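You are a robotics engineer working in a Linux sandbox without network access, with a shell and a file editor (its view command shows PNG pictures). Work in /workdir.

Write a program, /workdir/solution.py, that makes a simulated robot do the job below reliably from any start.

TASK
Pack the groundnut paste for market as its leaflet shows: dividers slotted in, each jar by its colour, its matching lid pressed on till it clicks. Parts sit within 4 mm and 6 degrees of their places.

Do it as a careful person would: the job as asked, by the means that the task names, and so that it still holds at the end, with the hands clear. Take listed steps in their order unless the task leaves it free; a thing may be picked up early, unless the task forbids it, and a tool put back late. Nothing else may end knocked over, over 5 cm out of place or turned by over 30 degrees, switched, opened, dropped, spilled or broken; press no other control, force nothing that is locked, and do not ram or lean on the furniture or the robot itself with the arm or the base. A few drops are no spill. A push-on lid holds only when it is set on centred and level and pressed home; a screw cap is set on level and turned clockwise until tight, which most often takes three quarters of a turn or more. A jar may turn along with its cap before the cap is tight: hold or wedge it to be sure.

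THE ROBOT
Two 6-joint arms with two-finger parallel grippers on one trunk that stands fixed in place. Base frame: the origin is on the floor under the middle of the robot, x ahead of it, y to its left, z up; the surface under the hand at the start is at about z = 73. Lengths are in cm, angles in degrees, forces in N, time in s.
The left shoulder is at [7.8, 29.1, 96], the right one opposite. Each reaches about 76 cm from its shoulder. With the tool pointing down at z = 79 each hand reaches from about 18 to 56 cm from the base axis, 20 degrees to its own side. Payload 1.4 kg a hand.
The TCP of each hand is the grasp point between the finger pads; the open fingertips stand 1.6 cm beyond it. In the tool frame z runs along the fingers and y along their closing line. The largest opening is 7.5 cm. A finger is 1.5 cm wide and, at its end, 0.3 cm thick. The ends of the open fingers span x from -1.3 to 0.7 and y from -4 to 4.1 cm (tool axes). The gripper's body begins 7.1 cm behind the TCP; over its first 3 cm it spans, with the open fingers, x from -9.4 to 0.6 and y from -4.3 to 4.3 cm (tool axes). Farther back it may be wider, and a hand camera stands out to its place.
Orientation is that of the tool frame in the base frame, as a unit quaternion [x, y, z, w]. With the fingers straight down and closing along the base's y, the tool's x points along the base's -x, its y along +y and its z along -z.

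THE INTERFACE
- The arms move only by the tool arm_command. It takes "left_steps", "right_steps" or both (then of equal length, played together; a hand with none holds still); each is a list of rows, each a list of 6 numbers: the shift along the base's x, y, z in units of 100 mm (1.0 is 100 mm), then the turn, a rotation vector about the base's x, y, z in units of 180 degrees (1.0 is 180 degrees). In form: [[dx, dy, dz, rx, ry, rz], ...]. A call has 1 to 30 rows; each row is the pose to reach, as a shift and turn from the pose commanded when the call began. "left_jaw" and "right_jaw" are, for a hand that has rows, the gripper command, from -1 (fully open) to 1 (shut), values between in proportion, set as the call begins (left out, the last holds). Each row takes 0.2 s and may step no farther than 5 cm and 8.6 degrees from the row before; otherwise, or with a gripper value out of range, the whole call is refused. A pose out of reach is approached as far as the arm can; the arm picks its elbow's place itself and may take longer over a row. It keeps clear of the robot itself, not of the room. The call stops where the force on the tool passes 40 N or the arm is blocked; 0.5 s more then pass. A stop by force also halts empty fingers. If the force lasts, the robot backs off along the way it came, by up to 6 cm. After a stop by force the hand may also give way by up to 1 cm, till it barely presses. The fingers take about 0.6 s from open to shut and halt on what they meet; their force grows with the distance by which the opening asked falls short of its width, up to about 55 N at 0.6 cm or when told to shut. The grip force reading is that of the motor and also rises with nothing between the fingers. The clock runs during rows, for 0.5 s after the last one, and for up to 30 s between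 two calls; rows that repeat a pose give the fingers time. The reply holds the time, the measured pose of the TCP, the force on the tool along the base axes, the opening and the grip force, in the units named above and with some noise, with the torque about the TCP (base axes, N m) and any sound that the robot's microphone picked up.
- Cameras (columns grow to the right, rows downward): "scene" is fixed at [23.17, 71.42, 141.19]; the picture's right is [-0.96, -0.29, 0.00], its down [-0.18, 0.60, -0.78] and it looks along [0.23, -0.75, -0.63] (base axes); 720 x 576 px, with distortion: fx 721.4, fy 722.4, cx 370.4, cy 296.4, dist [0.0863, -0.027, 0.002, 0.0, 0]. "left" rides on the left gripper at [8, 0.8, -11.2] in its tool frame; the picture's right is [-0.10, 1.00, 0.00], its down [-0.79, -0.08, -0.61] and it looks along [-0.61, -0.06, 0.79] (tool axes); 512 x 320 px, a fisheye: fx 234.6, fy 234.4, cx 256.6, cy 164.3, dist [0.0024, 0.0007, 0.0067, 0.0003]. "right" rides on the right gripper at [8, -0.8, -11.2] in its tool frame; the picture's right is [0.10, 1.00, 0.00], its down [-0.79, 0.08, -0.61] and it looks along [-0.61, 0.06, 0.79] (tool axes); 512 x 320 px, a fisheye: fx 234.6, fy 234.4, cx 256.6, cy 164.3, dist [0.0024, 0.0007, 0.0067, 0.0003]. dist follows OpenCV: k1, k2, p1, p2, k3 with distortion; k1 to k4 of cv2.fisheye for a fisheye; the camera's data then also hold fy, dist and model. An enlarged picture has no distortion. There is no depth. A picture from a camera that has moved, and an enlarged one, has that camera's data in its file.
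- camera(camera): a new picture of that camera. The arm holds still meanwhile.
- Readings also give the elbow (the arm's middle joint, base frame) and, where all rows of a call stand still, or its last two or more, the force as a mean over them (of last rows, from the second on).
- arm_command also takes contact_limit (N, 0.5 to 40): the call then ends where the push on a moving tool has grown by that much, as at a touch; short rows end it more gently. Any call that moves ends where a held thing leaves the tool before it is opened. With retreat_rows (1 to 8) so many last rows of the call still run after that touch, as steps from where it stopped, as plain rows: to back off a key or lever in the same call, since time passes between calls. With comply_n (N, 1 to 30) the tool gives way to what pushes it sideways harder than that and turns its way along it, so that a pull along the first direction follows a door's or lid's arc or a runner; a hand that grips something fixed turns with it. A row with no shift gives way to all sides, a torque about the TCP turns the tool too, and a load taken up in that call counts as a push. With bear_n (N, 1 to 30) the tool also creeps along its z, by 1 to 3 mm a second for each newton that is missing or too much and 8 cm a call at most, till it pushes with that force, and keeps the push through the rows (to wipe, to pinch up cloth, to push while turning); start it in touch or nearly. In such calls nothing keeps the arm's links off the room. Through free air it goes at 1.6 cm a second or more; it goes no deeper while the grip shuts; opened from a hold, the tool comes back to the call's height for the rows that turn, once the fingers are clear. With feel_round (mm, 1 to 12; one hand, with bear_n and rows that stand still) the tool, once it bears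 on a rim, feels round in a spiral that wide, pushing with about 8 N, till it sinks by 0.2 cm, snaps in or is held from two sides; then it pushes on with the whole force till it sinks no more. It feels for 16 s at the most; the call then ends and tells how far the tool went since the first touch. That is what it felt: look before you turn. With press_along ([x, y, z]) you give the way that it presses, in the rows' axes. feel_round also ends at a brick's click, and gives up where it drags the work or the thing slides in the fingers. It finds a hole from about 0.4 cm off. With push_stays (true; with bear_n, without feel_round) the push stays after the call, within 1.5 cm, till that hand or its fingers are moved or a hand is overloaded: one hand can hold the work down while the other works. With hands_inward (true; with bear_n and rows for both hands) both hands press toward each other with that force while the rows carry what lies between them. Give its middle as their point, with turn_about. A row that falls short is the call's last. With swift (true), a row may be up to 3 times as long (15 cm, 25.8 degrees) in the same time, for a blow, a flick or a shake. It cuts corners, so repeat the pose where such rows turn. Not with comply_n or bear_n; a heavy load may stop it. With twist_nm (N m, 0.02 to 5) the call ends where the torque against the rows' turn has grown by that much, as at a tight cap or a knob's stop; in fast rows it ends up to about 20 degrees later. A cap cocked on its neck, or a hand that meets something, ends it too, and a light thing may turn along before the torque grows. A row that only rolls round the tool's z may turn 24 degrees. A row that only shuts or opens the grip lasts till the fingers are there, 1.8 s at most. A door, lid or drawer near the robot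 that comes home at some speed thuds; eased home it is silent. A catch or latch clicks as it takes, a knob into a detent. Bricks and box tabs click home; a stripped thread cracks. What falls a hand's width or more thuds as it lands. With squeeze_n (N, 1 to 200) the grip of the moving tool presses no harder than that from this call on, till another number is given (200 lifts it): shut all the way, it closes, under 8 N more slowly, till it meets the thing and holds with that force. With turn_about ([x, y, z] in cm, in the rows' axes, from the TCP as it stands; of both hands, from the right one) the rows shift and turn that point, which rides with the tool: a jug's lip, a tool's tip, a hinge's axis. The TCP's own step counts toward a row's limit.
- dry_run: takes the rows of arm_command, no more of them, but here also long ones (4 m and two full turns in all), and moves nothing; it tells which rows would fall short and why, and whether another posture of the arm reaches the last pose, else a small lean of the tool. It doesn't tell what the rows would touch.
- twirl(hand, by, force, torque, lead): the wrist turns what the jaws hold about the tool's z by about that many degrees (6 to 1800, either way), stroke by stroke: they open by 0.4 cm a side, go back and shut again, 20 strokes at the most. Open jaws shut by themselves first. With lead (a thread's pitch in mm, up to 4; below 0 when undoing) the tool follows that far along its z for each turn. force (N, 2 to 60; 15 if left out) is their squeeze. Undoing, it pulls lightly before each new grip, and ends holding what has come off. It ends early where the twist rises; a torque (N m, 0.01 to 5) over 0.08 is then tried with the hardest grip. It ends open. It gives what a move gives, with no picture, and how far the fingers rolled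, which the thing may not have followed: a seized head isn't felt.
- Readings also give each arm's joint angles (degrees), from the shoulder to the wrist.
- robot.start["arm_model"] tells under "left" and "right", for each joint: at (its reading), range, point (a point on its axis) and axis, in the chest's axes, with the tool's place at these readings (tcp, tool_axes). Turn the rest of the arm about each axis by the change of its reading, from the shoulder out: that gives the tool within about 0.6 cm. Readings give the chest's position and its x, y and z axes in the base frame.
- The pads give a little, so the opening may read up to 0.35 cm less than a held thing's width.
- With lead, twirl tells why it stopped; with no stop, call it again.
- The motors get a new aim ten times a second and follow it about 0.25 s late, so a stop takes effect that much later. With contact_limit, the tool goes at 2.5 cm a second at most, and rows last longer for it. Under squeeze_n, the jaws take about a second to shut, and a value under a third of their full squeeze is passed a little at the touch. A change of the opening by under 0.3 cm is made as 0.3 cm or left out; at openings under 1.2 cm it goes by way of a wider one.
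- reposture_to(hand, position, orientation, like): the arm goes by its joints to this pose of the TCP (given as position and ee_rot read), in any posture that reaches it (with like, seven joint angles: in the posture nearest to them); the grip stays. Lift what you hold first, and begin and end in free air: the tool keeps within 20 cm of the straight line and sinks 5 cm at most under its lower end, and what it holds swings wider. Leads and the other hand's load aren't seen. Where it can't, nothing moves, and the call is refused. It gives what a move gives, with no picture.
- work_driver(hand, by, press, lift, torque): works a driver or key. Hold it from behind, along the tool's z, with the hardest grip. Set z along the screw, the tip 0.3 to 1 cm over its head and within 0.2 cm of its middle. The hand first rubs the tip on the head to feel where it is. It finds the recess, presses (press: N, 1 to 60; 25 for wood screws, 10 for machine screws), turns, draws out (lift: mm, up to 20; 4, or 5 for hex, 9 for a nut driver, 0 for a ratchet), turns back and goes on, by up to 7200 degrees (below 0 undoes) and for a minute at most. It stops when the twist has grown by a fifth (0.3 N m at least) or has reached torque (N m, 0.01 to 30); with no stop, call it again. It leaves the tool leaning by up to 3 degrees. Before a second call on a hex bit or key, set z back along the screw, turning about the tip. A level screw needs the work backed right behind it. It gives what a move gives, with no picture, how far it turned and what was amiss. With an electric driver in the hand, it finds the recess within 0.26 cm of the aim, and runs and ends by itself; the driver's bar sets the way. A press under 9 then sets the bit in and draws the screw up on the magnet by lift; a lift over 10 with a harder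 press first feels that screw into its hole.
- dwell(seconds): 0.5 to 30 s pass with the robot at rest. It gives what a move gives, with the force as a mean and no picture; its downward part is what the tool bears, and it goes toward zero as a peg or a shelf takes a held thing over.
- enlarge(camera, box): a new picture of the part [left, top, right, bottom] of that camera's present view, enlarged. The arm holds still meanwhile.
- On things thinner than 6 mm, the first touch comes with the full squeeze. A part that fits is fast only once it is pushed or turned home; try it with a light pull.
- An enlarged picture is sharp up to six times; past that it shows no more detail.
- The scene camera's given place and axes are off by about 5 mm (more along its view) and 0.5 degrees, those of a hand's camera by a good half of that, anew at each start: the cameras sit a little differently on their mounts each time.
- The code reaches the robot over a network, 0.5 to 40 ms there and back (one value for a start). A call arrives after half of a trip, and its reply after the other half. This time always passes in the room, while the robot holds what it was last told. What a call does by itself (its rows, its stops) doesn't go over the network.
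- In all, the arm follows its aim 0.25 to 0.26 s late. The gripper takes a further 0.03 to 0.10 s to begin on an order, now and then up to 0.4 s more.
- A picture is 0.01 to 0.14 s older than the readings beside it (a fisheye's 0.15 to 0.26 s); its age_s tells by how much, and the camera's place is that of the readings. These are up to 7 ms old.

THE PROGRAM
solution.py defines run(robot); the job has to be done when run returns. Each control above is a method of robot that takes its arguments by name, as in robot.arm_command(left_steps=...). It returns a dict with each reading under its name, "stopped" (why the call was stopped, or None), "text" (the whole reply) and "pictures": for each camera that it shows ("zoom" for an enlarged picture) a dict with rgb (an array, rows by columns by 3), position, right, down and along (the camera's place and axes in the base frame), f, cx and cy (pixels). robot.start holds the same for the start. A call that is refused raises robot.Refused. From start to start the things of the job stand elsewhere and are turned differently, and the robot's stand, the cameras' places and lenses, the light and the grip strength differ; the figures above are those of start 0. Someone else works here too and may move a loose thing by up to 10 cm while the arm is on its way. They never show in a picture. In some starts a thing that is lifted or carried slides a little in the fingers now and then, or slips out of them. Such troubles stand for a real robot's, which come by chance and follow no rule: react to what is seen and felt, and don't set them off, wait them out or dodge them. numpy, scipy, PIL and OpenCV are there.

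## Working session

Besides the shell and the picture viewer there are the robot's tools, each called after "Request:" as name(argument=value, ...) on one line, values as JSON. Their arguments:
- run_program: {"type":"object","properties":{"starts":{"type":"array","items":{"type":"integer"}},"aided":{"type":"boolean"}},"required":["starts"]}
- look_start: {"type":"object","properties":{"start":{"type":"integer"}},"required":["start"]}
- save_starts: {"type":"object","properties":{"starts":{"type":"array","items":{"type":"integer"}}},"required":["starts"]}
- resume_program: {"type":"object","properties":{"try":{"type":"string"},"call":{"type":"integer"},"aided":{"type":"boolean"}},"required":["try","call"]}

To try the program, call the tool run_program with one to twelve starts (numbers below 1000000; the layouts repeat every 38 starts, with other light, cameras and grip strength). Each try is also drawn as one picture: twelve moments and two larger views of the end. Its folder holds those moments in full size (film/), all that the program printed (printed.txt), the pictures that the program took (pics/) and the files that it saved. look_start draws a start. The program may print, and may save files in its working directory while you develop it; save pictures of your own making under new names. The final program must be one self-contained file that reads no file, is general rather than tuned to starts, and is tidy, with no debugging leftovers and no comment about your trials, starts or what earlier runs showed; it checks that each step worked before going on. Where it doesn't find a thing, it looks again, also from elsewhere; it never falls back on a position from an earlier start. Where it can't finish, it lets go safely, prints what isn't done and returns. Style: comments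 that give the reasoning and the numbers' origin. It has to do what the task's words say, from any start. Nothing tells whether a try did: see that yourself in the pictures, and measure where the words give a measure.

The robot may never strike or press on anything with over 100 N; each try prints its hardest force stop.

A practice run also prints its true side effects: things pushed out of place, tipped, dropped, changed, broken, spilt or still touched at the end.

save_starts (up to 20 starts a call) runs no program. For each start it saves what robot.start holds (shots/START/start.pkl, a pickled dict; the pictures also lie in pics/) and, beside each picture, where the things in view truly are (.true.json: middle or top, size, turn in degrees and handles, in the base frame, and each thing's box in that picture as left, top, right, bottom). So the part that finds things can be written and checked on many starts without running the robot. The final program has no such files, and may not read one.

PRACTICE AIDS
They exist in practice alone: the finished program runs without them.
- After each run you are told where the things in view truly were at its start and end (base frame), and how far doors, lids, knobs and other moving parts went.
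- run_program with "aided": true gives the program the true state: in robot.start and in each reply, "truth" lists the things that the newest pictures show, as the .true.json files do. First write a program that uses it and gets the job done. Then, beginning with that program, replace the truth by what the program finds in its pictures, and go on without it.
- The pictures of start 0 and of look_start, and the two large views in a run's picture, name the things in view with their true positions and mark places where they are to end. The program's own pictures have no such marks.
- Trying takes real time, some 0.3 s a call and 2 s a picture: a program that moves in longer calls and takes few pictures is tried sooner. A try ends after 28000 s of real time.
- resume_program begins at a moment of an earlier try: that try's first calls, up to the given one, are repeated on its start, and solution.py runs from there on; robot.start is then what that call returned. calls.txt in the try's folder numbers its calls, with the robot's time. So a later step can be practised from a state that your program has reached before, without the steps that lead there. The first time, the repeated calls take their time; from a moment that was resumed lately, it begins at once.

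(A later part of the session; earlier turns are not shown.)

View /workdir/dev/v/sc0.png

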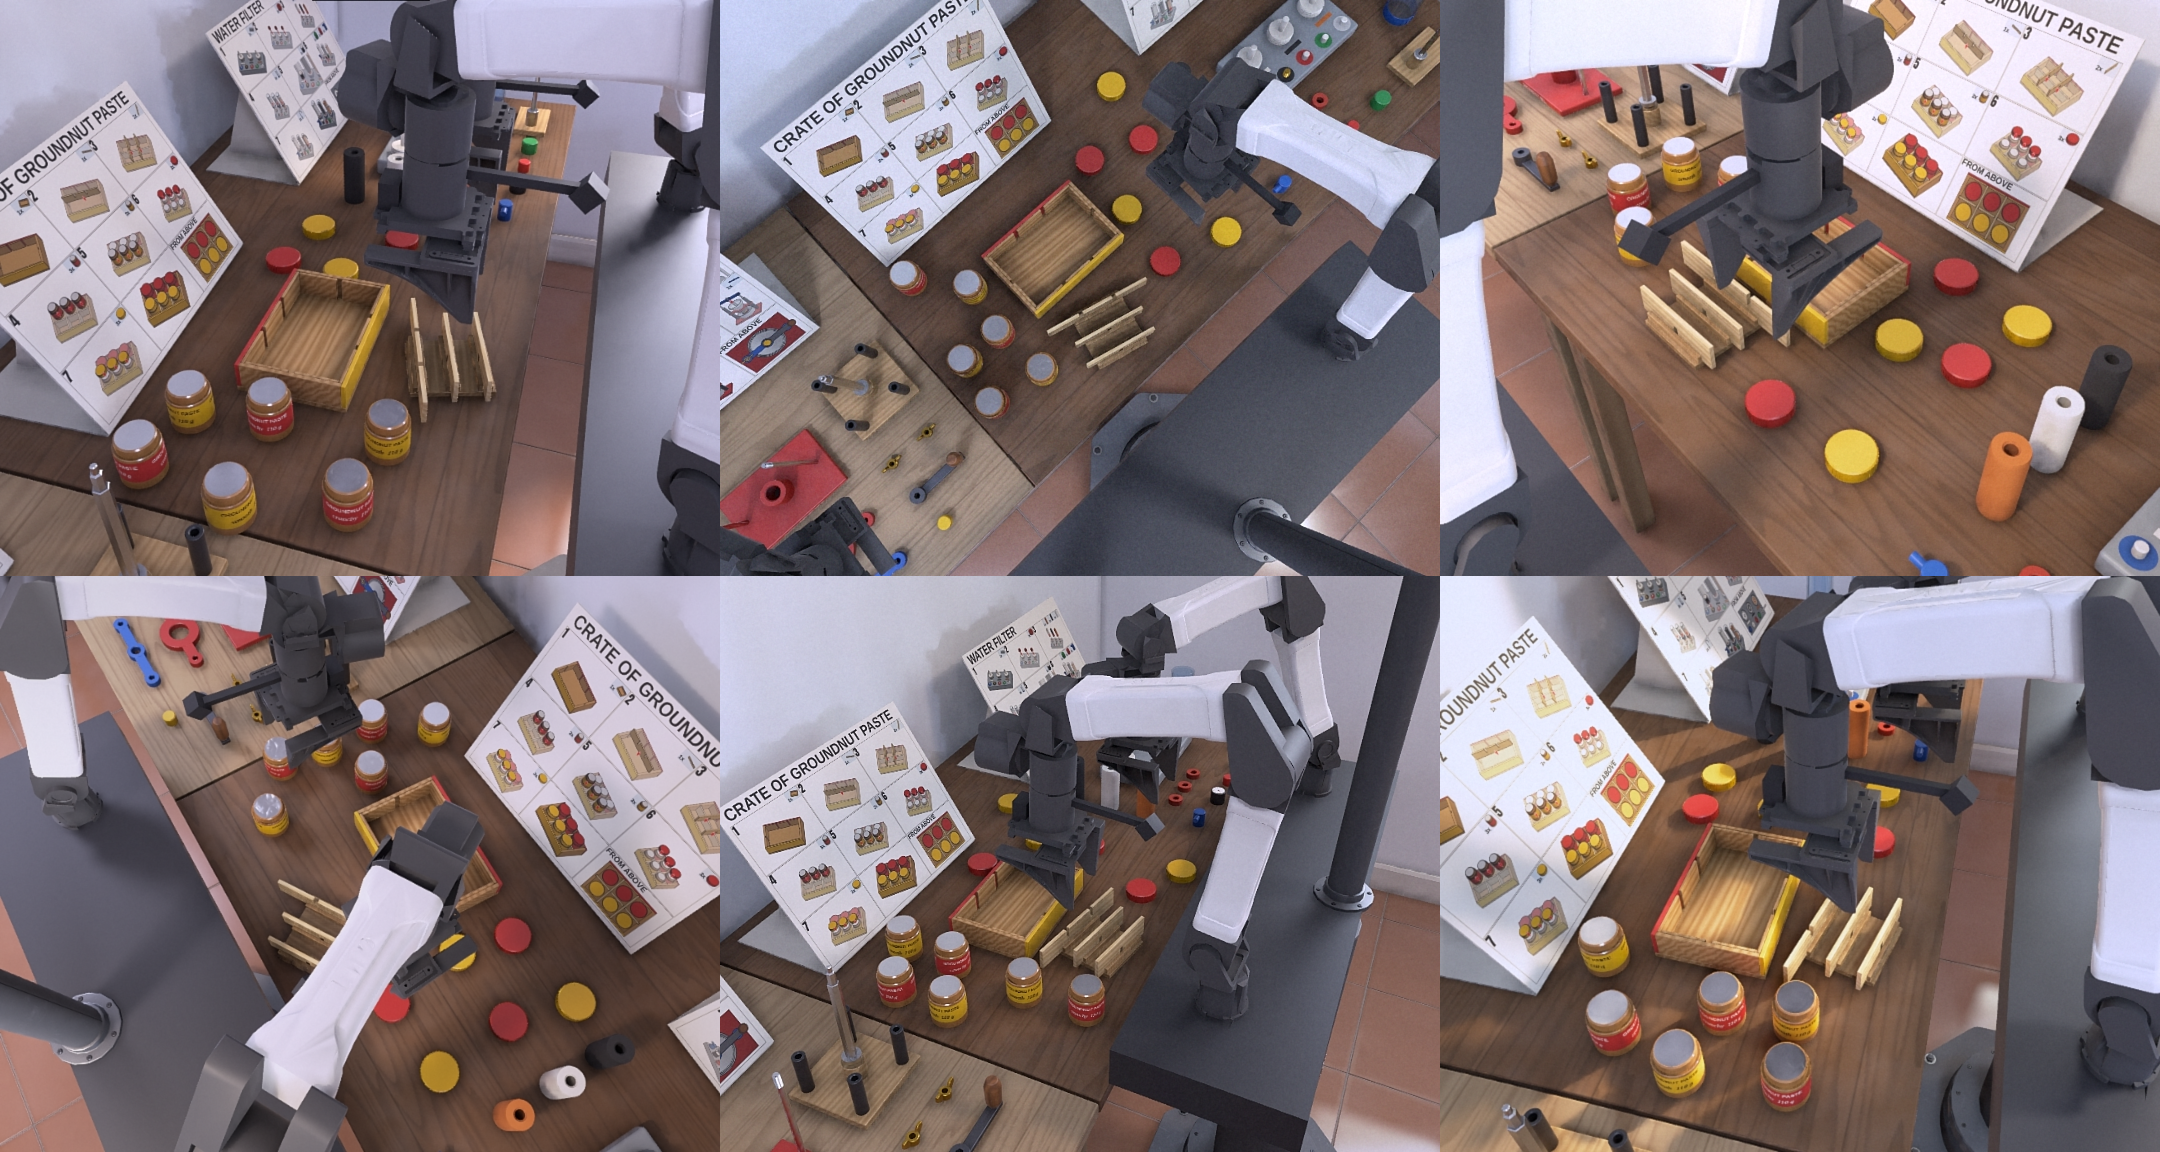

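```bash
cd /workdir; python3 - <<'E'
import json,pickle,numpy as np
for s in range(40):
    T={}
    for c in ['scene','left','right']:
        for t in json.load(open(f'shots/{s}/pics/000_{c}.true.json'))['things']:
            T[(t['name'],tuple(t['centre']))]=t
    st=pickle.load(open(f'shots/{s}/start.pkl','rb'))
    by={}
    for (n,c),t in T.items(): by.setdefault(n,[]).append(t)
    J=np.array([t['centre'][:2] for n in by if 'paste' in n for t in by[n]]); L=np.array([t['centre'][:2] for t in by['jar lid']])
    sh=np.array([6,30]);shr=np.array([6,-30])
    c=by['market crate'][0]; d=by['long divider'][0]
    print(s,len(T),'crate',c['centre'][:2],c['yaw'],c['foot_top_z'][0],'div',d['centre'][:2],d['yaw'],'jarR %.0f-%.0f lidR %.0f-%.0f'%(np.linalg.norm(J-sh,axis=1).min(),np.linalg.norm(J-sh,axis=1).max(),np.linalg.norm(L-shr,axis=1).min(),np.linalg.norm(L-shr,axis=1).max()),'cL %.0f cR %.0f'%(np.linalg.norm(c['centre'][:2]-sh),np.linalg.norm(c['centre'][:2]-shr)),st['pictures']['scene']['position'].round(),round(st['pictures']['scene']['f']),set(by)-{'market crate','long divider','short divider','smooth paste jar','crunchy paste jar','jar lid'})
E
cat > solution.py <<'E'
def run(robot):
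    r=robot.enlarge(camera='scene',box=[40,0,340,270]); print(r['text']); print({k:v for k,v in r['pictures']['zoom'].items() if k!='rgb'})
    r=robot.enlarge(camera='scene',box=[150,10,280,140])
    r=robot.enlarge(camera='scene',box=[200,70,330,200])
    r=robot.enlarge(camera='scene',box=[80,130,210,260])
    r=robot.enlarge(camera='scene',box=[250,170,420,330])
    r=robot.enlarge(camera='scene',box=[310,260,450,380])
E
```

```text
0 16 crate [51.3, 2.2] -89.0 73.0 div [37.0, 2.7] -72.0 jarR 33-57 lidR 32-59 cL 53 cR 56 [ 23.  71. 141.] 721 set()
1 16 crate [51.5, -8.5] -90.0 73.0 div [38.1, -6.8] -104.0 jarR 34-61 lidR 27-63 cL 60 cR 50 [ 22.  10. 187.] 627 set()
2 16 crate [55.8, -10.1] -89.0 73.0 div [45.2, -8.3] -89.0 jarR 42-66 lidR 33-63 cL 64 cR 54 [  7. -65. 142.] 781 set()
3 16 crate [48.6, 1.6] -93.0 73.0 div [31.2, 0.1] -58.0 jarR 26-57 lidR 27-49 cL 51 cR 53 [ 20. -30. 173.] 652 set()
4 16 crate [46.5, 11.5] -90.0 73.0 div [34.4, 13.2] -102.0 jarR 20-53 lidR 26-62 cL 45 cR 58 [ -8. 104. 162.] 781 set()
5 16 crate [51.5, 11.5] -90.0 73.0 div [39.1, 12.9] -102.0 jarR 32-59 lidR 33-62 cL 49 cR 62 [ 27.  70. 147.] 693 set()
6 16 crate [39.7, 12.0] -87.0 73.0 div [26.0, 10.4] -80.0 jarR 21-52 lidR 30-56 cL 38 cR 54 [ 23.  86. 133.] 613 set()
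7 16 crate [56.2, -9.5] -90.0 73.0 div [41.6, -7.7] -99.0 jarR 33-66 lidR 36-64 cL 64 cR 54 [  20. -108.  153.] 781 set()
8 16 crate [45.1, 11.8] -89.0 73.0 div [31.8, 11.1] -70.0 jarR 25-54 lidR 28-58 cL 43 cR 57 [ 16. -56. 167.] 648 set()
9 16 crate [56.5, 1.5] -90.0 73.0 div [44.3, 1.4] -86.0 jarR 36-68 lidR 35-69 cL 58 cR 60 [ 23.  66. 167.] 618 set()
10 16 crate [49.6, 5.0] -92.0 73.0 div [38.0, 7.1] -85.0 jarR 25-57 lidR 29-66 cL 50 cR 56 [ 15. -57. 150.] 746 set()
11 16 crate [50.4, 2.1] 1.0 73.0 div [31.3, 14.6] -84.0 jarR 27-57 lidR 25-54 cL 52 cR 55 [  6.  98. 167.] 781 set()
12 16 crate [51.5, 11.2] -89.0 73.0 div [36.2, 8.5] -93.0 jarR 32-56 lidR 31-62 cL 49 cR 61 [ 15. 103. 168.] 781 set()
13 16 crate [55.5, 6.7] -87.0 73.0 div [41.9, 5.9] -98.0 jarR 33-68 lidR 38-68 cL 55 cR 62 [  7.  60. 152.] 702 set()
14 16 crate [48.9, 12.5] -89.0 73.0 div [33.0, 11.1] -60.0 jarR 25-48 lidR 31-58 cL 46 cR 60 [ 10. -60. 136.] 617 set()
15 16 crate [61.0, -0.6] 174.0 73.0 div [41.5, 2.0] -75.0 jarR 35-61 lidR 35-65 cL 63 cR 62 [ 12. 100. 156.] 781 set()
16 16 crate [47.9, -9.3] -97.0 73.0 div [33.2, -9.6] -84.0 jarR 27-55 lidR 25-56 cL 57 cR 47 [  2. -32. 208.] 781 set()
17 16 crate [46.5, -8.5] -90.0 73.0 div [31.2, -6.4] -62.0 jarR 27-61 lidR 22-52 cL 56 cR 46 [ 20.  19. 182.] 494 set()
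18 16 crate [54.6, 6.5] -90.0 73.0 div [42.0, 1.2] -71.0 jarR 33-66 lidR 33-69 cL 54 cR 61 [ 11.  64. 146.] 775 set()
19 16 crate [46.5, -8.5] -90.0 73.0 div [32.0, -2.3] -91.0 jarR 33-67 lidR 22-56 cL 56 cR 46 [ 12. -67. 155.] 683 set()
20 16 crate [46.5, 6.5] -90.0 73.0 div [31.4, 6.9] -113.0 jarR 26-53 lidR 27-64 cL 47 cR 55 [ 26. -12. 175.] 616 set()
21 16 crate [45.0, 6.1] -95.0 73.0 div [33.0, 4.8] -91.0 jarR 27-56 lidR 28-55 cL 46 cR 53 [-43. -71. 217.] 781 set()
22 16 crate [41.5, -3.5] -90.0 73.0 div [26.8, -3.1] -95.0 jarR 24-50 lidR 15-56 cL 49 cR 44 [ 10.  32. 177.] 661 set()
23 16 crate [51.5, 1.5] -90.0 73.0 div [38.9, 1.6] -86.0 jarR 29-57 lidR 29-60 cL 54 cR 55 [ -9.  89. 155.] 781 set()
24 16 crate [59.5, 4.3] 161.0 73.0 div [40.5, 7.9] -79.0 jarR 37-60 lidR 41-72 cL 59 cR 64 [ 14. -95. 151.] 781 set()
25 16 crate [58.7, -4.7] -171.0 73.0 div [40.2, -3.1] -82.0 jarR 36-67 lidR 30-62 cL 63 cR 58 [ 23. -68. 151.] 628 set()
26 16 crate [61.5, 6.5] -90.0 73.0 div [48.4, 5.7] -97.0 jarR 35-72 lidR 39-74 cL 60 cR 66 [ 36.  72. 149.] 623 set()
27 16 crate [50.1, 2.5] 0.0 73.0 div [31.5, 3.5] -92.0 jarR 23-53 lidR 26-54 cL 52 cR 55 [ -9. 125. 186.] 781 set()
28 16 crate [46.8, 0.9] -93.0 73.0 div [31.8, 1.8] -83.0 jarR 26-51 lidR 30-64 cL 50 cR 51 [  9. -93. 165.] 781 set()
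29 16 crate [46.1, -3.4] -89.0 73.0 div [34.4, -8.3] -97.0 jarR 30-50 lidR 21-53 cL 52 cR 48 [-49.  93. 204.] 781 set()
30 16 crate [56.6, 11.2] -84.0 73.0 div [41.7, 11.3] -75.0 jarR 35-62 lidR 34-67 cL 54 cR 65 [  6. 146. 174.] 781 set()
31 16 crate [56.5, 6.5] -90.0 73.0 div [39.4, 6.0] -91.0 jarR 30-62 lidR 36-71 cL 56 cR 62 [ -12. -121.  171.] 781 set()
32 16 crate [46.2, -10.0] -88.0 73.0 div [30.0, -15.5] -95.0 jarR 32-59 lidR 31-54 cL 57 cR 45 [ -28. -136.  172.] 781 set()
33 16 crate [60.3, 6.0] -85.0 73.0 div [46.5, 5.1] -79.0 jarR 30-63 lidR 34-72 cL 59 cR 65 [  6. -47. 166.] 610 set()
34 16 crate [44.6, 1.6] -89.0 73.0 div [33.7, 0.3] -89.0 jarR 28-55 lidR 29-60 cL 48 cR 50 [ 23.  62. 148.] 781 set()
35 16 crate [51.5, 6.5] -90.0 73.0 div [35.6, 0.1] -88.0 jarR 31-59 lidR 30-63 cL 51 cR 58 [ 20.   2. 182.] 512 set()
36 16 crate [56.0, -5.0] -89.0 73.0 div [40.7, 4.0] -105.0 jarR 40-67 lidR 36-67 cL 61 cR 56 [-85. 133. 223.] 781 set()
37 16 crate [48.1, 5.8] -86.0 73.0 div [34.8, 4.4] -104.0 jarR 28-62 lidR 28-52 cL 49 cR 55 [ 15.  84. 143.] 601 set()
38 16 crate [51.3, 2.2] -89.0 73.0 div [37.0, 2.7] -72.0 jarR 33-57 lidR 32-59 cL 53 cR 56 [ 30. -66. 149.] 685 set()
39 16 crate [51.5, -8.5] -90.0 73.0 div [38.1, -6.8] -104.0 jarR 34-61 lidR 27-63 cL 60 cR 50 [ 27. -69. 159.] 666 set()
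```

Request:
run_program(starts=[1], aided=true)

```text
start 1: the program ran to its end; ended at 0 s after 6 calls; force stops 0; side effects: none; picture: runs/003_start1/film.png
truly, at the start (base frame, cm): market crate middle [51.5, -8.5, 75.3], turned -90.0 degrees; long divider middle [38.1, -6.8, 75.6], turned -104.0 degrees; short divider middle [29.9, -4.8, 75.6], turned -104.0 degrees; short divider middle [34.0, -5.8, 75.6], turned -104.0 degrees; smooth paste jar middle [56.3, 7.3, 76.1], turned -15.0 degrees; smooth paste jar middle [47.0, 16.6, 76.1], turned -83.0 degrees; smooth paste jar middle [36.6, 7.9, 76.1], turned 12.0 degrees; crunchy paste jar middle [65.2, 14.3, 76.1], turned -107.0 degrees; crunchy paste jar middle [46.9, 9.1, 76.1], turned 95.0 degrees; crunchy paste jar middle [38.3, 17.9, 76.1], turned -64.0 degrees; jar lid middle [68.7, -39.6, 73.8], turned 142.0 degrees; jar lid middle [48.1, -24.1, 73.8], turned 166.0 degrees; jar lid middle [32.3, -34.4, 73.8], turned 100.0 degrees; jar lid middle [60.2, -25.8, 73.8], turned 70.0 degrees; jar lid middle [56.2, -36.2, 73.8], turned 14.0 degrees; jar lid middle [36.0, -22.2, 73.8], turned 1.0 degrees
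truly, at the end (base frame, cm): market crate middle [51.5, -8.5, 75.3], turned -90.0 degrees; long divider middle [38.1, -6.8, 75.6], turned -104.0 degrees; short divider middle [29.9, -4.8, 75.6], turned -104.0 degrees; short divider middle [34.0, -5.8, 75.6], turned -104.0 degrees; smooth paste jar middle [56.3, 7.3, 76.1], turned -15.0 degrees; smooth paste jar middle [47.0, 16.6, 76.1], turned -83.0 degrees; smooth paste jar middle [36.6, 7.9, 76.1], turned 12.0 degrees; crunchy paste jar middle [65.2, 14.3, 76.1], turned -107.0 degrees; crunchy paste jar middle [46.9, 9.1, 76.1], turned 95.0 degrees; crunchy paste jar middle [38.3, 17.9, 76.1], turned -64.0 degrees; jar lid middle [68.7, -39.6, 73.8], turned 142.0 degrees; jar lid middle [48.1, -24.1, 73.8], turned 166.0 degrees; jar lid middle [32.3, -34.4, 73.8], turned 100.0 degrees; jar lid middle [60.2, -25.8, 73.8], turned 70.0 degrees; jar lid middle [56.2, -36.2, 73.8], turned 14.0 degrees; jar lid middle [36.0, -22.2, 73.8], turned 1.0 degrees
2.18 times; it has an f, cx and cy of its own
{'position': array([ 22.11,  10.45, 186.66]), 'right': array([-0.681 , -0.7323,  0.    ]), 'down': array([-0.7146,  0.6645, -0.2185]), 'along': array([ 0.16  , -0.1488, -0.9758]), 'f': 1366.3, 'cx': 745.0, 'cy': 635.5, 'age_s': 0.107}
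```

```bash
cd /workdir; ls -R runs/003_start1; cat runs/003_start1/calls.txt; python3 - <<'E'
import cv2,glob,numpy as np
fs=sorted(glob.glob('runs/003_start1/pics/*zoom.png'))
ims=[cv2.imread(f) for f in fs]
print([i.shape for i in ims])
H=max(i.shape[0] for i in ims);W=max(i.shape[1] for i in ims)
ims=[cv2.copyMakeBorder(i,0,H-i.shape[0],0,W-i.shape[1],0) for i in ims]
cv2.imwrite('dev/v/a.png',np.vstack([np.hstack(ims[:3]),np.hstack(ims[3:6])]))
E
```

```text
runs/003_start1:
calls.txt
film
film.png
pics
printed.txt
solution.py

runs/003_start1/film:
00_0s.png
01_0s.png
02_0s.png
03_0s.png
04_0s.png
05_0s.png
06_0s.png
07_0s.png
08_0s.png
09_0s.png
10_0s.png
11_0s.png

runs/003_start1/pics:
000_left.json
000_left.png
000_right.json
000_right.png
000_scene.json
000_scene.png
001_zoom.json
001_zoom.png
002_zoom.json
002_zoom.png
003_zoom.json
003_zoom.png
004_zoom.json
004_zoom.png
005_zoom.json
005_zoom.png
006_zoom.json
006_zoom.png
1 0.1 s enlarge
2 0.1 s enlarge
3 0.1 s enlarge
4 0.2 s enlarge
5 0.2 s enlarge
6 0.3 s enlarge
[(579, 720, 3), (579, 720, 3), (579, 720, 3), (579, 720, 3), (579, 720, 3), (579, 720, 3)]
```

View /workdir/dev/v/a.png

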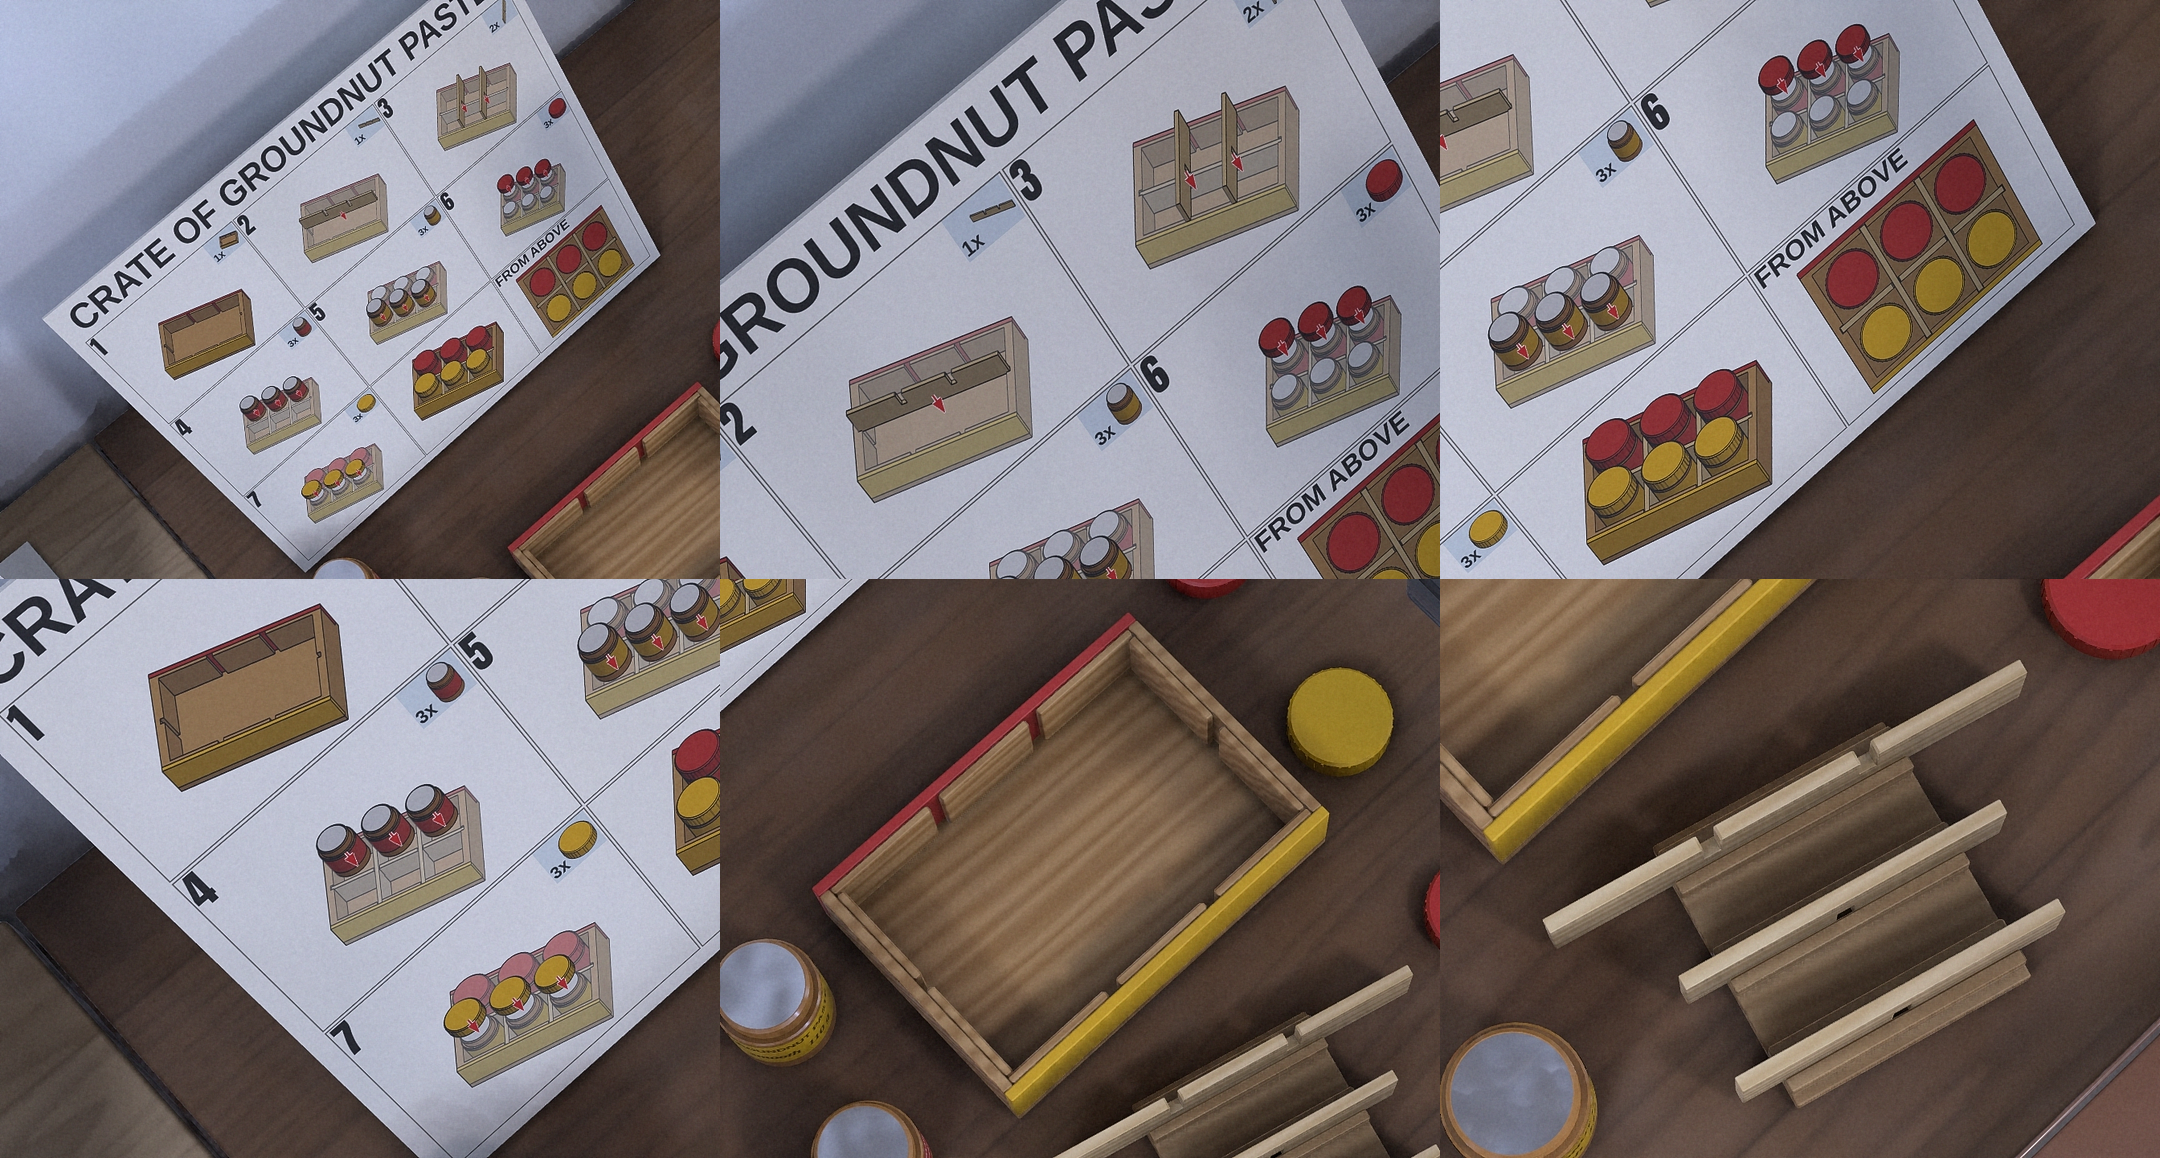

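View /workdir/runs/003_start1/film.png

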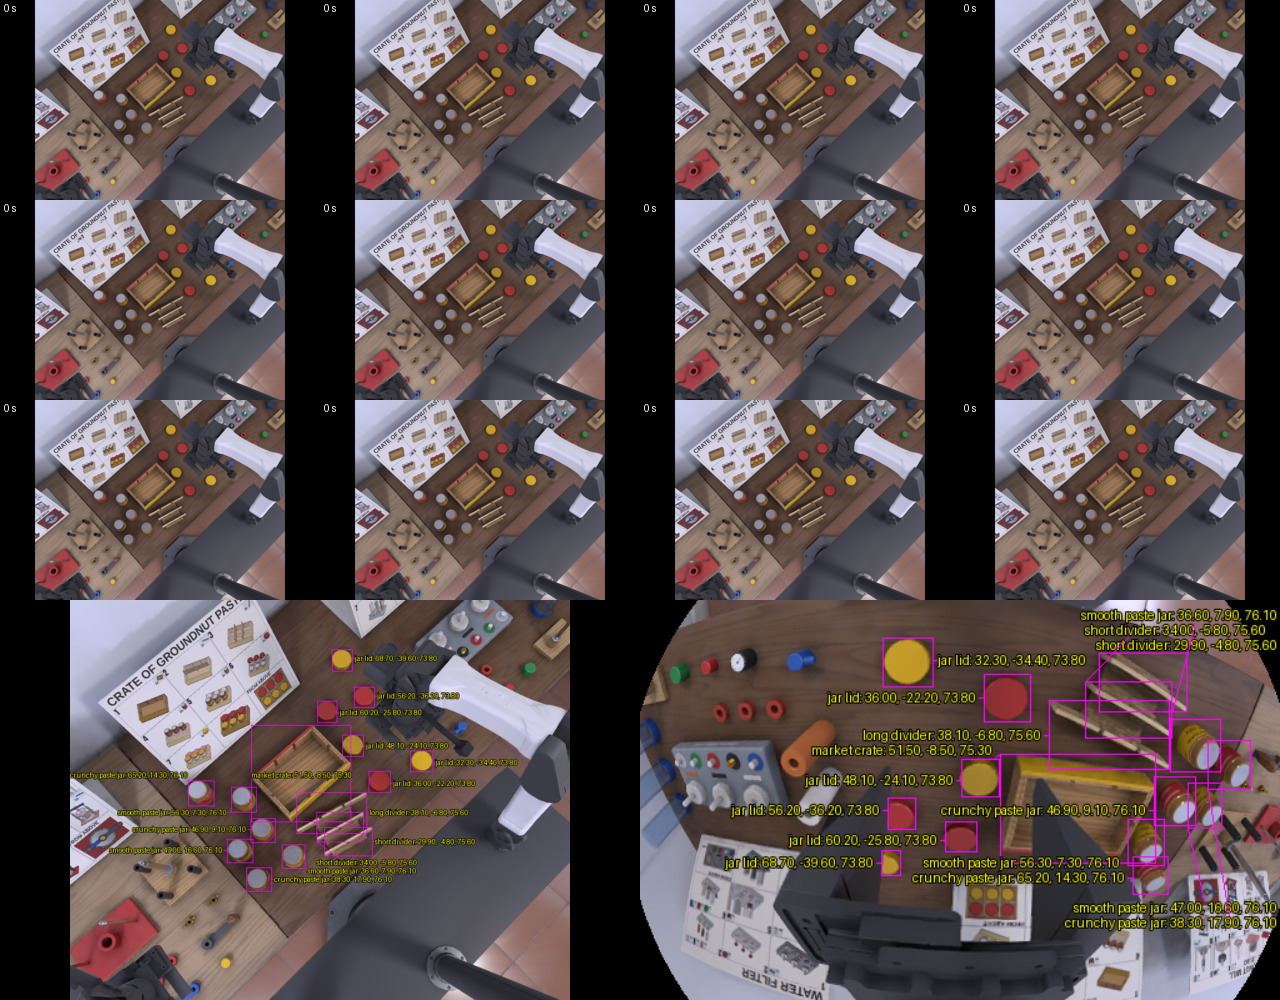

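```bash
cd /workdir; cat > dev/util.py <<'E'
import json,pickle,numpy as np,cv2
def truth(s):
    T={}
    for c in ['scene','left','right']:
        for t in json.load(open(f'/workdir/shots/{s}/pics/000_{c}.true.json'))['things']:
            T[(t['name'],tuple(t['centre']))]=t
    return list(T.values())
def start(s): return pickle.load(open(f'/workdir/shots/{s}/start.pkl','rb'))
def loadpic(f):
    d=json.load(open(f.replace('.png','.json')))
    d={k:(np.array(v) if isinstance(v,list) else v) for k,v in d.items()}
    d['rgb']=cv2.imread(f)[:,:,::-1].copy(); return d
def sheet(ims,cols,out,scale=1.0):
    H=max(i.shape[0] for i in ims);W=max(i.shape[1] for i in ims)
    ims=[cv2.copyMakeBorder(i,0,H-i.shape[0],0,W-i.shape[1],0) for i in ims]
    while len(ims)%cols: ims.append(np.zeros_like(ims[0]))
    im=np.vstack([np.hstack(ims[i:i+cols]) for i in range(0,len(ims),cols)])
    if scale!=1: im=cv2.resize(im,None,fx=scale,fy=scale,interpolation=cv2.INTER_AREA)
    cv2.imwrite(out,im)
E
cat > dev/kin0.py <<'E'
from util import *
from scipy.spatial.transform import Rotation as Ro
from scipy.optimize import least_squares
np.set_printoptions(precision=2,suppress=True,linewidth=150)
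for s in [0,1,9]:
  st=start(s)
  for h in ['left','right']:
    m=st['arm_model'][h];P=np.array(m['point']);A=np.array(m['axis']);T=np.array(m['tool_axes']);tcp=np.array(m['tcp'])
    u=P[3]-P[1];f=P[4]-P[3]
    z=T[2]; 
    # P5: roll axis meets j5 axis
    M=np.c_[A[5],-A[6]]; t=np.linalg.lstsq(M,P[6]-P[5],rcond=None)[0]; P5=P[5]+t[0]*A[5]
    print(s,h,np.array(m['at']),'U %.2f F %.2f W %.2f r0 %.2f'%(np.linalg.norm(u),np.linalg.norm(f),np.linalg.norm(P5-P[4]),np.linalg.norm((P[1]-P[0])[:2])),T@(tcp-P5),
      'upper from vertical %.2f fore elev %.2f'%(np.degrees(np.arctan2(np.hypot(*u[:2]),u[2])),np.degrees(np.arctan2(f[2],np.hypot(*f[:2])))))
def proj(c,R,p,X):
    Y=(X-p)@R.T
    if c.get('model')=='fisheye':
        r=np.hypot(Y[:,0],Y[:,1]);th=np.arctan2(r,Y[:,2]);k=c['dist']
        d=th*(1+k[0]*th**2+k[1]*th**4+k[2]*th**6+k[3]*th**8)/r
        return np.c_[c['cx']+c['f']*Y[:,0]*d,c['cy']+c['fy']*Y[:,1]*d]
    x=Y[:,0]/Y[:,2];y=Y[:,1]/Y[:,2];k=c['dist'];r2=x*x+y*y;g=1+k[0]*r2+k[1]*r2**2+k[4]*r2**3
    return np.c_[c['cx']+c['f']*(x*g+2*k[2]*x*y+k[3]*(r2+2*x*x)),c['cy']+c['fy']*(y*g+k[2]*(r2+2*y*y)+2*k[3]*x*y)]
a=np.linspace(0,2*np.pi,48,endpoint=False)
for s in range(14):
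  st=start(s)
  for h in ['left','right']:
    c=st['pictures'][h];R0=np.array([c['right'],c['down'],c['along']]);p0=c['position']
    th=[t for t in json.load(open(f'/workdir/shots/{s}/pics/000_{h}.true.json'))['things'] if 'box' in t]
    pts=[]
    for t in th:
        x,y,_=t['centre']
        if 'jar' in t['name']:
            pr=[(2.75,73),(2.75,74.6)] if 'lid' in t['name'] else [(2.7,73.1),(2.7,77.6),(2.4,79.2)]
            pts.append(np.vstack([np.c_[x+r*np.cos(a),y+r*np.sin(a),z+0*a] for r,z in pr]))
        else:
            L=np.array([[i,j,k] for i in np.linspace(-1,1,9) for j in np.linspace(-1,1,5) for k in(-1,1)])*np.array(t['size'])/2
            pts.append(Ro.from_euler('z',t['yaw'],degrees=True).apply(L)+t['centre'])
    def res(v):
        R=R0@Ro.from_rotvec(v[:3]).as_matrix().T;o=[]
        for t,X in zip(th,pts):
            u=proj(c,R,p0+v[3:],X);o+=list(np.r_[u.min(0),u.max(0)]-np.array(t['box']))
        return np.array(o)
    r=least_squares(res,np.zeros(6),loss='soft_l1',f_scale=1);r=least_squares(res,r.x,loss='cauchy',f_scale=0.7)
    tcp=np.array(st[h+'_position']);dt=Ro.from_rotvec(r.x[:3]).apply(tcp-p0)+p0+r.x[3:]-tcp
    print(s,h,len(th),'rot',np.degrees(r.x[:3]),'cam',r.x[3:],'tcp',dt,'med',np.median(abs(r.fun)).round(2))
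E
cd dev; python3 kin0.py
```

```text
0 left [27.28  8.93  0.   93.39 77.59 90.27 26.74] U 26.40 F 25.22 W 7.41 r0 2.00 [ 4.4   0.   16.63] upper from vertical 8.93 fore elev 1.45
0 right [31.86 16.56  0.   91.33 71.99 89.94 31.14] U 26.40 F 25.23 W 7.40 r0 2.00 [ 4.41 -0.   16.64] upper from vertical 16.55 fore elev -4.14
1 left [-23.93   6.25   0.    96.85  76.86  90.48 -23.3 ] U 26.40 F 25.22 W 7.40 r0 2.00 [ 4.4   0.   16.63] upper from vertical 6.25 fore elev 0.68
1 right [ 5.55 11.49  0.   91.38 77.01 89.31  5.35] U 26.40 F 25.22 W 7.40 r0 2.00 [ 4.4  -0.01 16.63] upper from vertical 11.50 fore elev 0.89
9 left [-37.49  23.28   0.    81.78  74.16  90.68 -36.8 ] U 26.40 F 25.22 W 7.40 r0 2.00 [ 4.4  -0.01 16.63] upper from vertical 23.28 fore elev -1.30
9 right [31.75 16.26  0.   86.18 77.54 90.26 30.93] U 26.40 F 25.23 W 7.40 r0 2.00 [ 4.4   0.   16.63] upper from vertical 16.27 fore elev 1.34
0 left 14 rot [-1.28  0.06  3.22] cam [ 0.25 -0.32 -0.62] tcp [ 0.28 -0.12 -0.61] med 0.47
0 right 16 rot [-0.35 -1.49 -1.26] cam [-0.61  0.36 -0.73] tcp [-0.3   0.11 -0.53] med 1.05
1 left 15 rot [ 0.59 -2.37 -3.55] cam [-0.24  0.36 -0.32] tcp [ 0.16 -0.03  0.01] med 0.43
1 right 16 rot [-2.85  0.43 -0.89] cam [0.42 0.24 0.22] tcp [ 0.34 -0.44  0.13] med 0.58
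2 left 13 rot [ 1.56 -0.48 -1.84] cam [ 0.41 -0.01 -0.65] tcp [ 0.48  0.04 -0.6 ] med 0.65
2 right 16 rot [-0.22 -1.14 -1.22] cam [ 0.17  0.31 -0.28] tcp [ 0.41  0.09 -0.12] med 0.52
3 left 16 rot [ 0.94  0.95 -2.09] cam [0.3  0.09 0.03] tcp [ 0.09 -0.02 -0.12] med 0.56
3 right 15 rot [ 1.1  -1.52  2.72] cam [-0.6  -0.41 -0.13] tcp [-0.37  0.19  0.11] med 0.79
4 left 15 rot [-0.27 -3.33  2.32] cam [-0.79 -0.7  -0.9 ] tcp [-0.12 -0.41 -0.41] med 0.56
4 right 16 rot [-2.24  0.73 -2.75] cam [ 0.7   0.42 -0.04] tcp [ 0.57 -0.41 -0.16] med 0.51
5 left 15 rot [ 3.18  2.17 -1.53] cam [0.15 0.35 0.63] tcp [-0.3   0.78  0.31] med 0.74
5 right 14 rot [-1.43  2.62  1.86] cam [ 0.75 -0.99  0.03] tcp [ 0.19 -1.03 -0.34] med 0.57
6 left 16 rot [-0.99  1.27  0.02] cam [ 0.26  0.24 -0.01] tcp [ 0.01  0.04 -0.17] med 0.93
6 right 15 rot [-4.52 -2.05 -2.9 ] cam [ 0.3   0.36 -0.85] tcp [ 0.71 -0.94 -0.58] med 0.66
7 left 14 rot [-4.14  1.89  1.65] cam [ 1.25 -0.32 -0.66] tcp [ 0.9  -0.93 -0.84] med 0.48
7 right 15 rot [-1.09  0.05 -0.07] cam [-0.17  0.47  0.12] tcp [-0.18  0.25  0.09] med 0.47
8 left 16 rot [ 0.51 -0.15 -1.72] cam [-0.6   0.42  0.32] tcp [-0.6   0.28  0.33] med 0.56
8 right 15 rot [-1.24 -1.54 -3.76] cam [-0.42  0.44  1.96] tcp [-0.11 -0.33  2.18] med 1.06
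9 left 15 rot [-0.47  0.93 -0.13] cam [ 0.12 -0.43 -0.12] tcp [-0.07 -0.54 -0.25] med 0.42
9 right 13 rot [-2.27  1.13  0.1 ] cam [0.16 0.08 0.37] tcp [-0.07 -0.35  0.19] med 0.36
10 left 16 rot [-1.4   2.61  0.67] cam [0.72 0.26 0.3 ] tcp [ 0.21  0.08 -0.04] med 0.63
10 right 14 rot [-4.85  1.46  0.69] cam [ 0.51  0.12 -0.23] tcp [ 0.22 -0.74 -0.48] med 0.64
11 left 16 rot [ 0.5   1.78 -1.14] cam [ 0.61  0.09 -0.46] tcp [ 0.24  0.03 -0.72] med 0.68
11 right 13 rot [-1.68  1.77  2.57] cam [ 0.83 -1.01  0.15] tcp [ 0.43 -1.   -0.13] med 0.51
12 left 14 rot [-0.99 -3.82 -0.69] cam [-1.2  -0.23  0.2 ] tcp [-0.49 -0.52  0.78] med 0.48
12 right 16 rot [ 2.1  -1.81 -3.07] cam [-1.7   1.15  0.56] tcp [-1.32  1.12  0.84] med 0.44
13 left 14 rot [ 1.05 -0.71 -5.56] cam [-0.    0.88  0.19] tcp [0.04 0.3  0.27] med 0.3
13 right 14 rot [-0.31  2.27  1.35] cam [1.81 0.49 0.33] tcp [1.35 0.61 0.02] med 0.57
```

```bash
cd /workdir/dev; cat > kin1.py <<'E'
from util import *
D=np.radians
def frame(psi,th):
    h=np.array([np.cos(D(psi)),np.sin(D(psi)),0]);Z=np.array([0,0,1.])
    z=h*np.sin(D(th))-Z*np.cos(D(th));x=-h*np.cos(D(th))-Z*np.sin(D(th))
    return np.c_[x,np.cross(z,x),z]
def ik(side,p,R):
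    b=np.array([6,30.*side,96]);P5=p-R@[4.4,0,16.63]-b
    az=np.arctan2(P5[1],P5[0]);o=np.array([np.cos(az),np.sin(az),0]);l=np.array([-o[1],o[0],0]);z=R[:,2]
    ph=np.arctan2(z@o,-z[2]);sw=np.arcsin(z@l)
    r=P5@o-7.4*np.sin(ph)-2;h=P5[2]+7.4*np.cos(ph);d=np.hypot(r,h)
    ax=o*np.cos(ph)+np.array([0,0,np.sin(ph)]);y0=np.cross(z,-ax)
    roll=np.arctan2(R[:,0]@y0,R[:,0]@-ax)
    if d>51.6: return d,None
    a=np.arccos((26.4**2+d*d-25.22**2)/(2*26.4*d));q2=90-np.degrees(a+np.arctan2(h,r));q3=13.76+180-np.degrees(np.arccos((26.4**2+25.22**2-d*d)/(2*26.4*25.22)))
    return d,np.array([np.degrees(az),q2,q3,180-np.degrees(ph)-q2-q3,np.degrees(sw),np.degrees(roll)])
def ok(side,p,R,dm=50.6):
    d,q=ik(side,p,R)
    return q is not None and d<dm and abs(q[3])<85 and abs(q[5])<114
def minth(side,p,psis,up=5):
    for th in range(0,71,5):
        for psi in psis:
            R=frame(psi,th)
            if ok(side,p,R) and ok(side,p+[0,0,up],R): return th
    return 99
if __name__=='__main__':
  for s in range(38):
    T=truth(s);c=[t for t in T if 'crate' in t['name']][0];yaw=c['yaw'];u=np.array([np.cos(D(yaw)),np.sin(D(yaw)),0]);v=np.array([-u[1],u[0],0]);C=np.array(c['centre'][:2]+[0])
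    o=f'{s:2d} {C[0]:.0f},{C[1]:3.0f},{yaw:4.0f}'
    o+=' long '+str([min(minth(sd,C+u*k+[0,0,76.5],[yaw,yaw+180]) for k in ks) for ks in [(0,),(-6.7,6.7)] for sd in (1,-1)])
    o+=' short '+str([[min(minth(sd,C+u*k+v*j+[0,0,76.5],[yaw+90,yaw-90]) for j in(-3.3,3.3)) for sd in (1,-1)] for k in(-3.35,3.35)])
    al=list(range(-180,180,15))
    o+=' cells '+str([max(minth(sd,C+u*k+v*j+[0,0,79],al) for k in(-6.7,0,6.7) for j in(-3.35,3.35)) for sd in(1,-1)])
    o+=' best '+str(max(min(minth(sd,C+u*k+v*j+[0,0,79],al) for sd in(1,-1)) for k in(-6.7,0,6.7) for j in(-3.35,3.35)))
    o+=' jars '+str(sorted(min(minth(sd,np.array(t['centre'][:2]+[78]),al) for sd in(1,-1)) for t in T if 'paste' in t['name'])[-2:])
    o+=' lids '+str(sorted(min(minth(sd,np.array(t['centre'][:2]+[74.5]),al,3) for sd in(1,-1)) for t in T if 'lid' in t['name'])[-2:])
    print(o)
E
python3 kin1.py
```

```text
 0 51,  2, -89 long [20, 30, 0, 0] short [[5, 25], [15, 10]] cells [35, 40] best 25 jars [25, 25] lids [20, 30]
 1 52, -8, -90 long [40, 0, 30, 0] short [[25, 5], [40, 0]] cells [50, 25] best 25 jars [20, 35] lids [20, 40]
 2 56,-10, -89 long [60, 25, 50, 0] short [[35, 15], [55, 5]] cells [60, 30] best 30 jars [45, 45] lids [40, 40]
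 3 49,  2, -93 long [10, 20, 0, 0] short [[0, 15], [10, 5]] cells [30, 35] best 20 jars [0, 25] lids [0, 0]
 4 46, 12, -90 long [0, 35, 0, 20] short [[0, 40], [0, 20]] cells [0, 45] best 0 jars [0, 0] lids [30, 30]
 5 52, 12, -90 long [0, 50, 0, 35] short [[0, 50], [0, 30]] cells [20, 55] best 20 jars [0, 30] lids [30, 35]
 6 40, 12, -87 long [0, 20, 0, 5] short [[0, 25], [0, 5]] cells [0, 35] best 0 jars [0, 0] lids [0, 20]
 7 56,-10, -90 long [60, 30, 50, 0] short [[35, 15], [50, 10]] cells [60, 35] best 35 jars [40, 50] lids [25, 40]
 8 45, 12, -89 long [0, 30, 0, 15] short [[0, 35], [0, 15]] cells [0, 45] best 0 jars [0, 20] lids [0, 25]
 9 56,  2, -90 long [45, 50, 35, 40] short [[20, 35], [30, 20]] cells [45, 50] best 35 jars [40, 55] lids [30, 55]
10 50,  5, -92 long [0, 30, 0, 15] short [[0, 25], [5, 10]] cells [25, 40] best 20 jars [25, 25] lids [20, 45]
11 50,  2,   1 long [15, 20, 0, 5] short [[0, 5], [25, 35]] cells [35, 40] best 30 jars [25, 25] lids [0, 20]
12 52, 11, -89 long [0, 50, 0, 35] short [[0, 45], [0, 30]] cells [20, 55] best 20 jars [20, 25] lids [30, 35]
13 56,  7, -87 long [30, 60, 0, 50] short [[10, 40], [20, 30]] cells [35, 55] best 35 jars [40, 55] lids [50, 50]
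14 49, 12, -89 long [0, 45, 0, 30] short [[0, 45], [0, 25]] cells [0, 50] best 0 jars [0, 0] lids [20, 25]
15 61, -1, 174 long [40, 45, 25, 30] short [[99, 99], [70, 40]] cells [60, 60] best 55 jars [30, 35] lids [25, 45]
16 48, -9, -97 long [35, 0, 25, 0] short [[15, 0], [30, 0]] cells [45, 20] best 20 jars [0, 20] lids [0, 20]
17 46, -8, -90 long [25, 0, 10, 0] short [[10, 0], [30, 0]] cells [40, 0] best 0 jars [25, 35] lids [0, 0]
18 55,  6, -90 long [25, 50, 0, 40] short [[10, 40], [15, 25]] cells [35, 50] best 35 jars [30, 45] lids [55, 55]
19 46, -8, -90 long [25, 0, 10, 0] short [[10, 0], [30, 0]] cells [40, 0] best 0 jars [25, 35] lids [0, 20]
20 46,  6, -90 long [0, 25, 0, 10] short [[0, 25], [0, 5]] cells [20, 35] best 15 jars [0, 20] lids [20, 30]
21 45,  6, -95 long [0, 20, 0, 0] short [[0, 20], [0, 0]] cells [0, 35] best 0 jars [0, 25] lids [0, 20]
22 42, -4, -90 long [5, 0, 0, 0] short [[0, 0], [5, 0]] cells [25, 0] best 0 jars [0, 0] lids [0, 20]
23 52,  2, -90 long [20, 30, 0, 15] short [[5, 20], [15, 10]] cells [35, 40] best 25 jars [20, 25] lids [20, 30]
24 60,  4, 161 long [30, 60, 15, 50] short [[99, 50], [99, 35]] cells [50, 60] best 50 jars [35, 35] lids [30, 70]
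25 59, -5,-171 long [50, 30, 35, 15] short [[60, 99], [35, 50]] cells [60, 50] best 50 jars [45, 50] lids [25, 35]
26 62,  6, -90 long [99, 99, 99, 99] short [[25, 55], [30, 40]] cells [50, 70] best 50 jars [45, 65] lids [45, 99]
27 50,  2,   0 long [15, 20, 0, 5] short [[0, 5], [0, 30]] cells [30, 40] best 30 jars [0, 15] lids [0, 15]
28 47,  1, -93 long [5, 10, 0, 0] short [[0, 10], [5, 0]] cells [25, 30] best 15 jars [0, 0] lids [0, 40]
29 46, -3, -89 long [15, 0, 0, 0] short [[0, 0], [15, 0]] cells [30, 20] best 0 jars [0, 0] lids [0, 0]
30 57, 11, -84 long [25, 99, 0, 70] short [[10, 50], [15, 40]] cells [35, 65] best 35 jars [25, 35] lids [45, 50]
31 56,  6, -90 long [35, 60, 25, 50] short [[10, 45], [20, 30]] cells [40, 55] best 35 jars [20, 35] lids [45, 60]
32 46,-10, -88 long [30, 0, 15, 0] short [[15, 0], [35, 0]] cells [45, 0] best 0 jars [0, 30] lids [0, 0]
33 60,  6, -85 long [55, 99, 45, 99] short [[20, 50], [30, 35]] cells [45, 65] best 45 jars [25, 40] lids [40, 70]
34 45,  2, -89 long [0, 5, 0, 0] short [[0, 5], [0, 0]] cells [20, 25] best 0 jars [0, 20] lids [0, 30]
35 52,  6, -90 long [0, 40, 0, 25] short [[0, 35], [10, 20]] cells [30, 45] best 25 jars [25, 30] lids [0, 40]
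36 56, -5, -89 long [50, 40, 40, 25] short [[25, 20], [40, 15]] cells [55, 40] best 35 jars [45, 50] lids [40, 50]
37 48,  6, -86 long [0, 25, 0, 15] short [[0, 25], [0, 10]] cells [20, 40] best 20 jars [0, 40] lids [0, 0]
```

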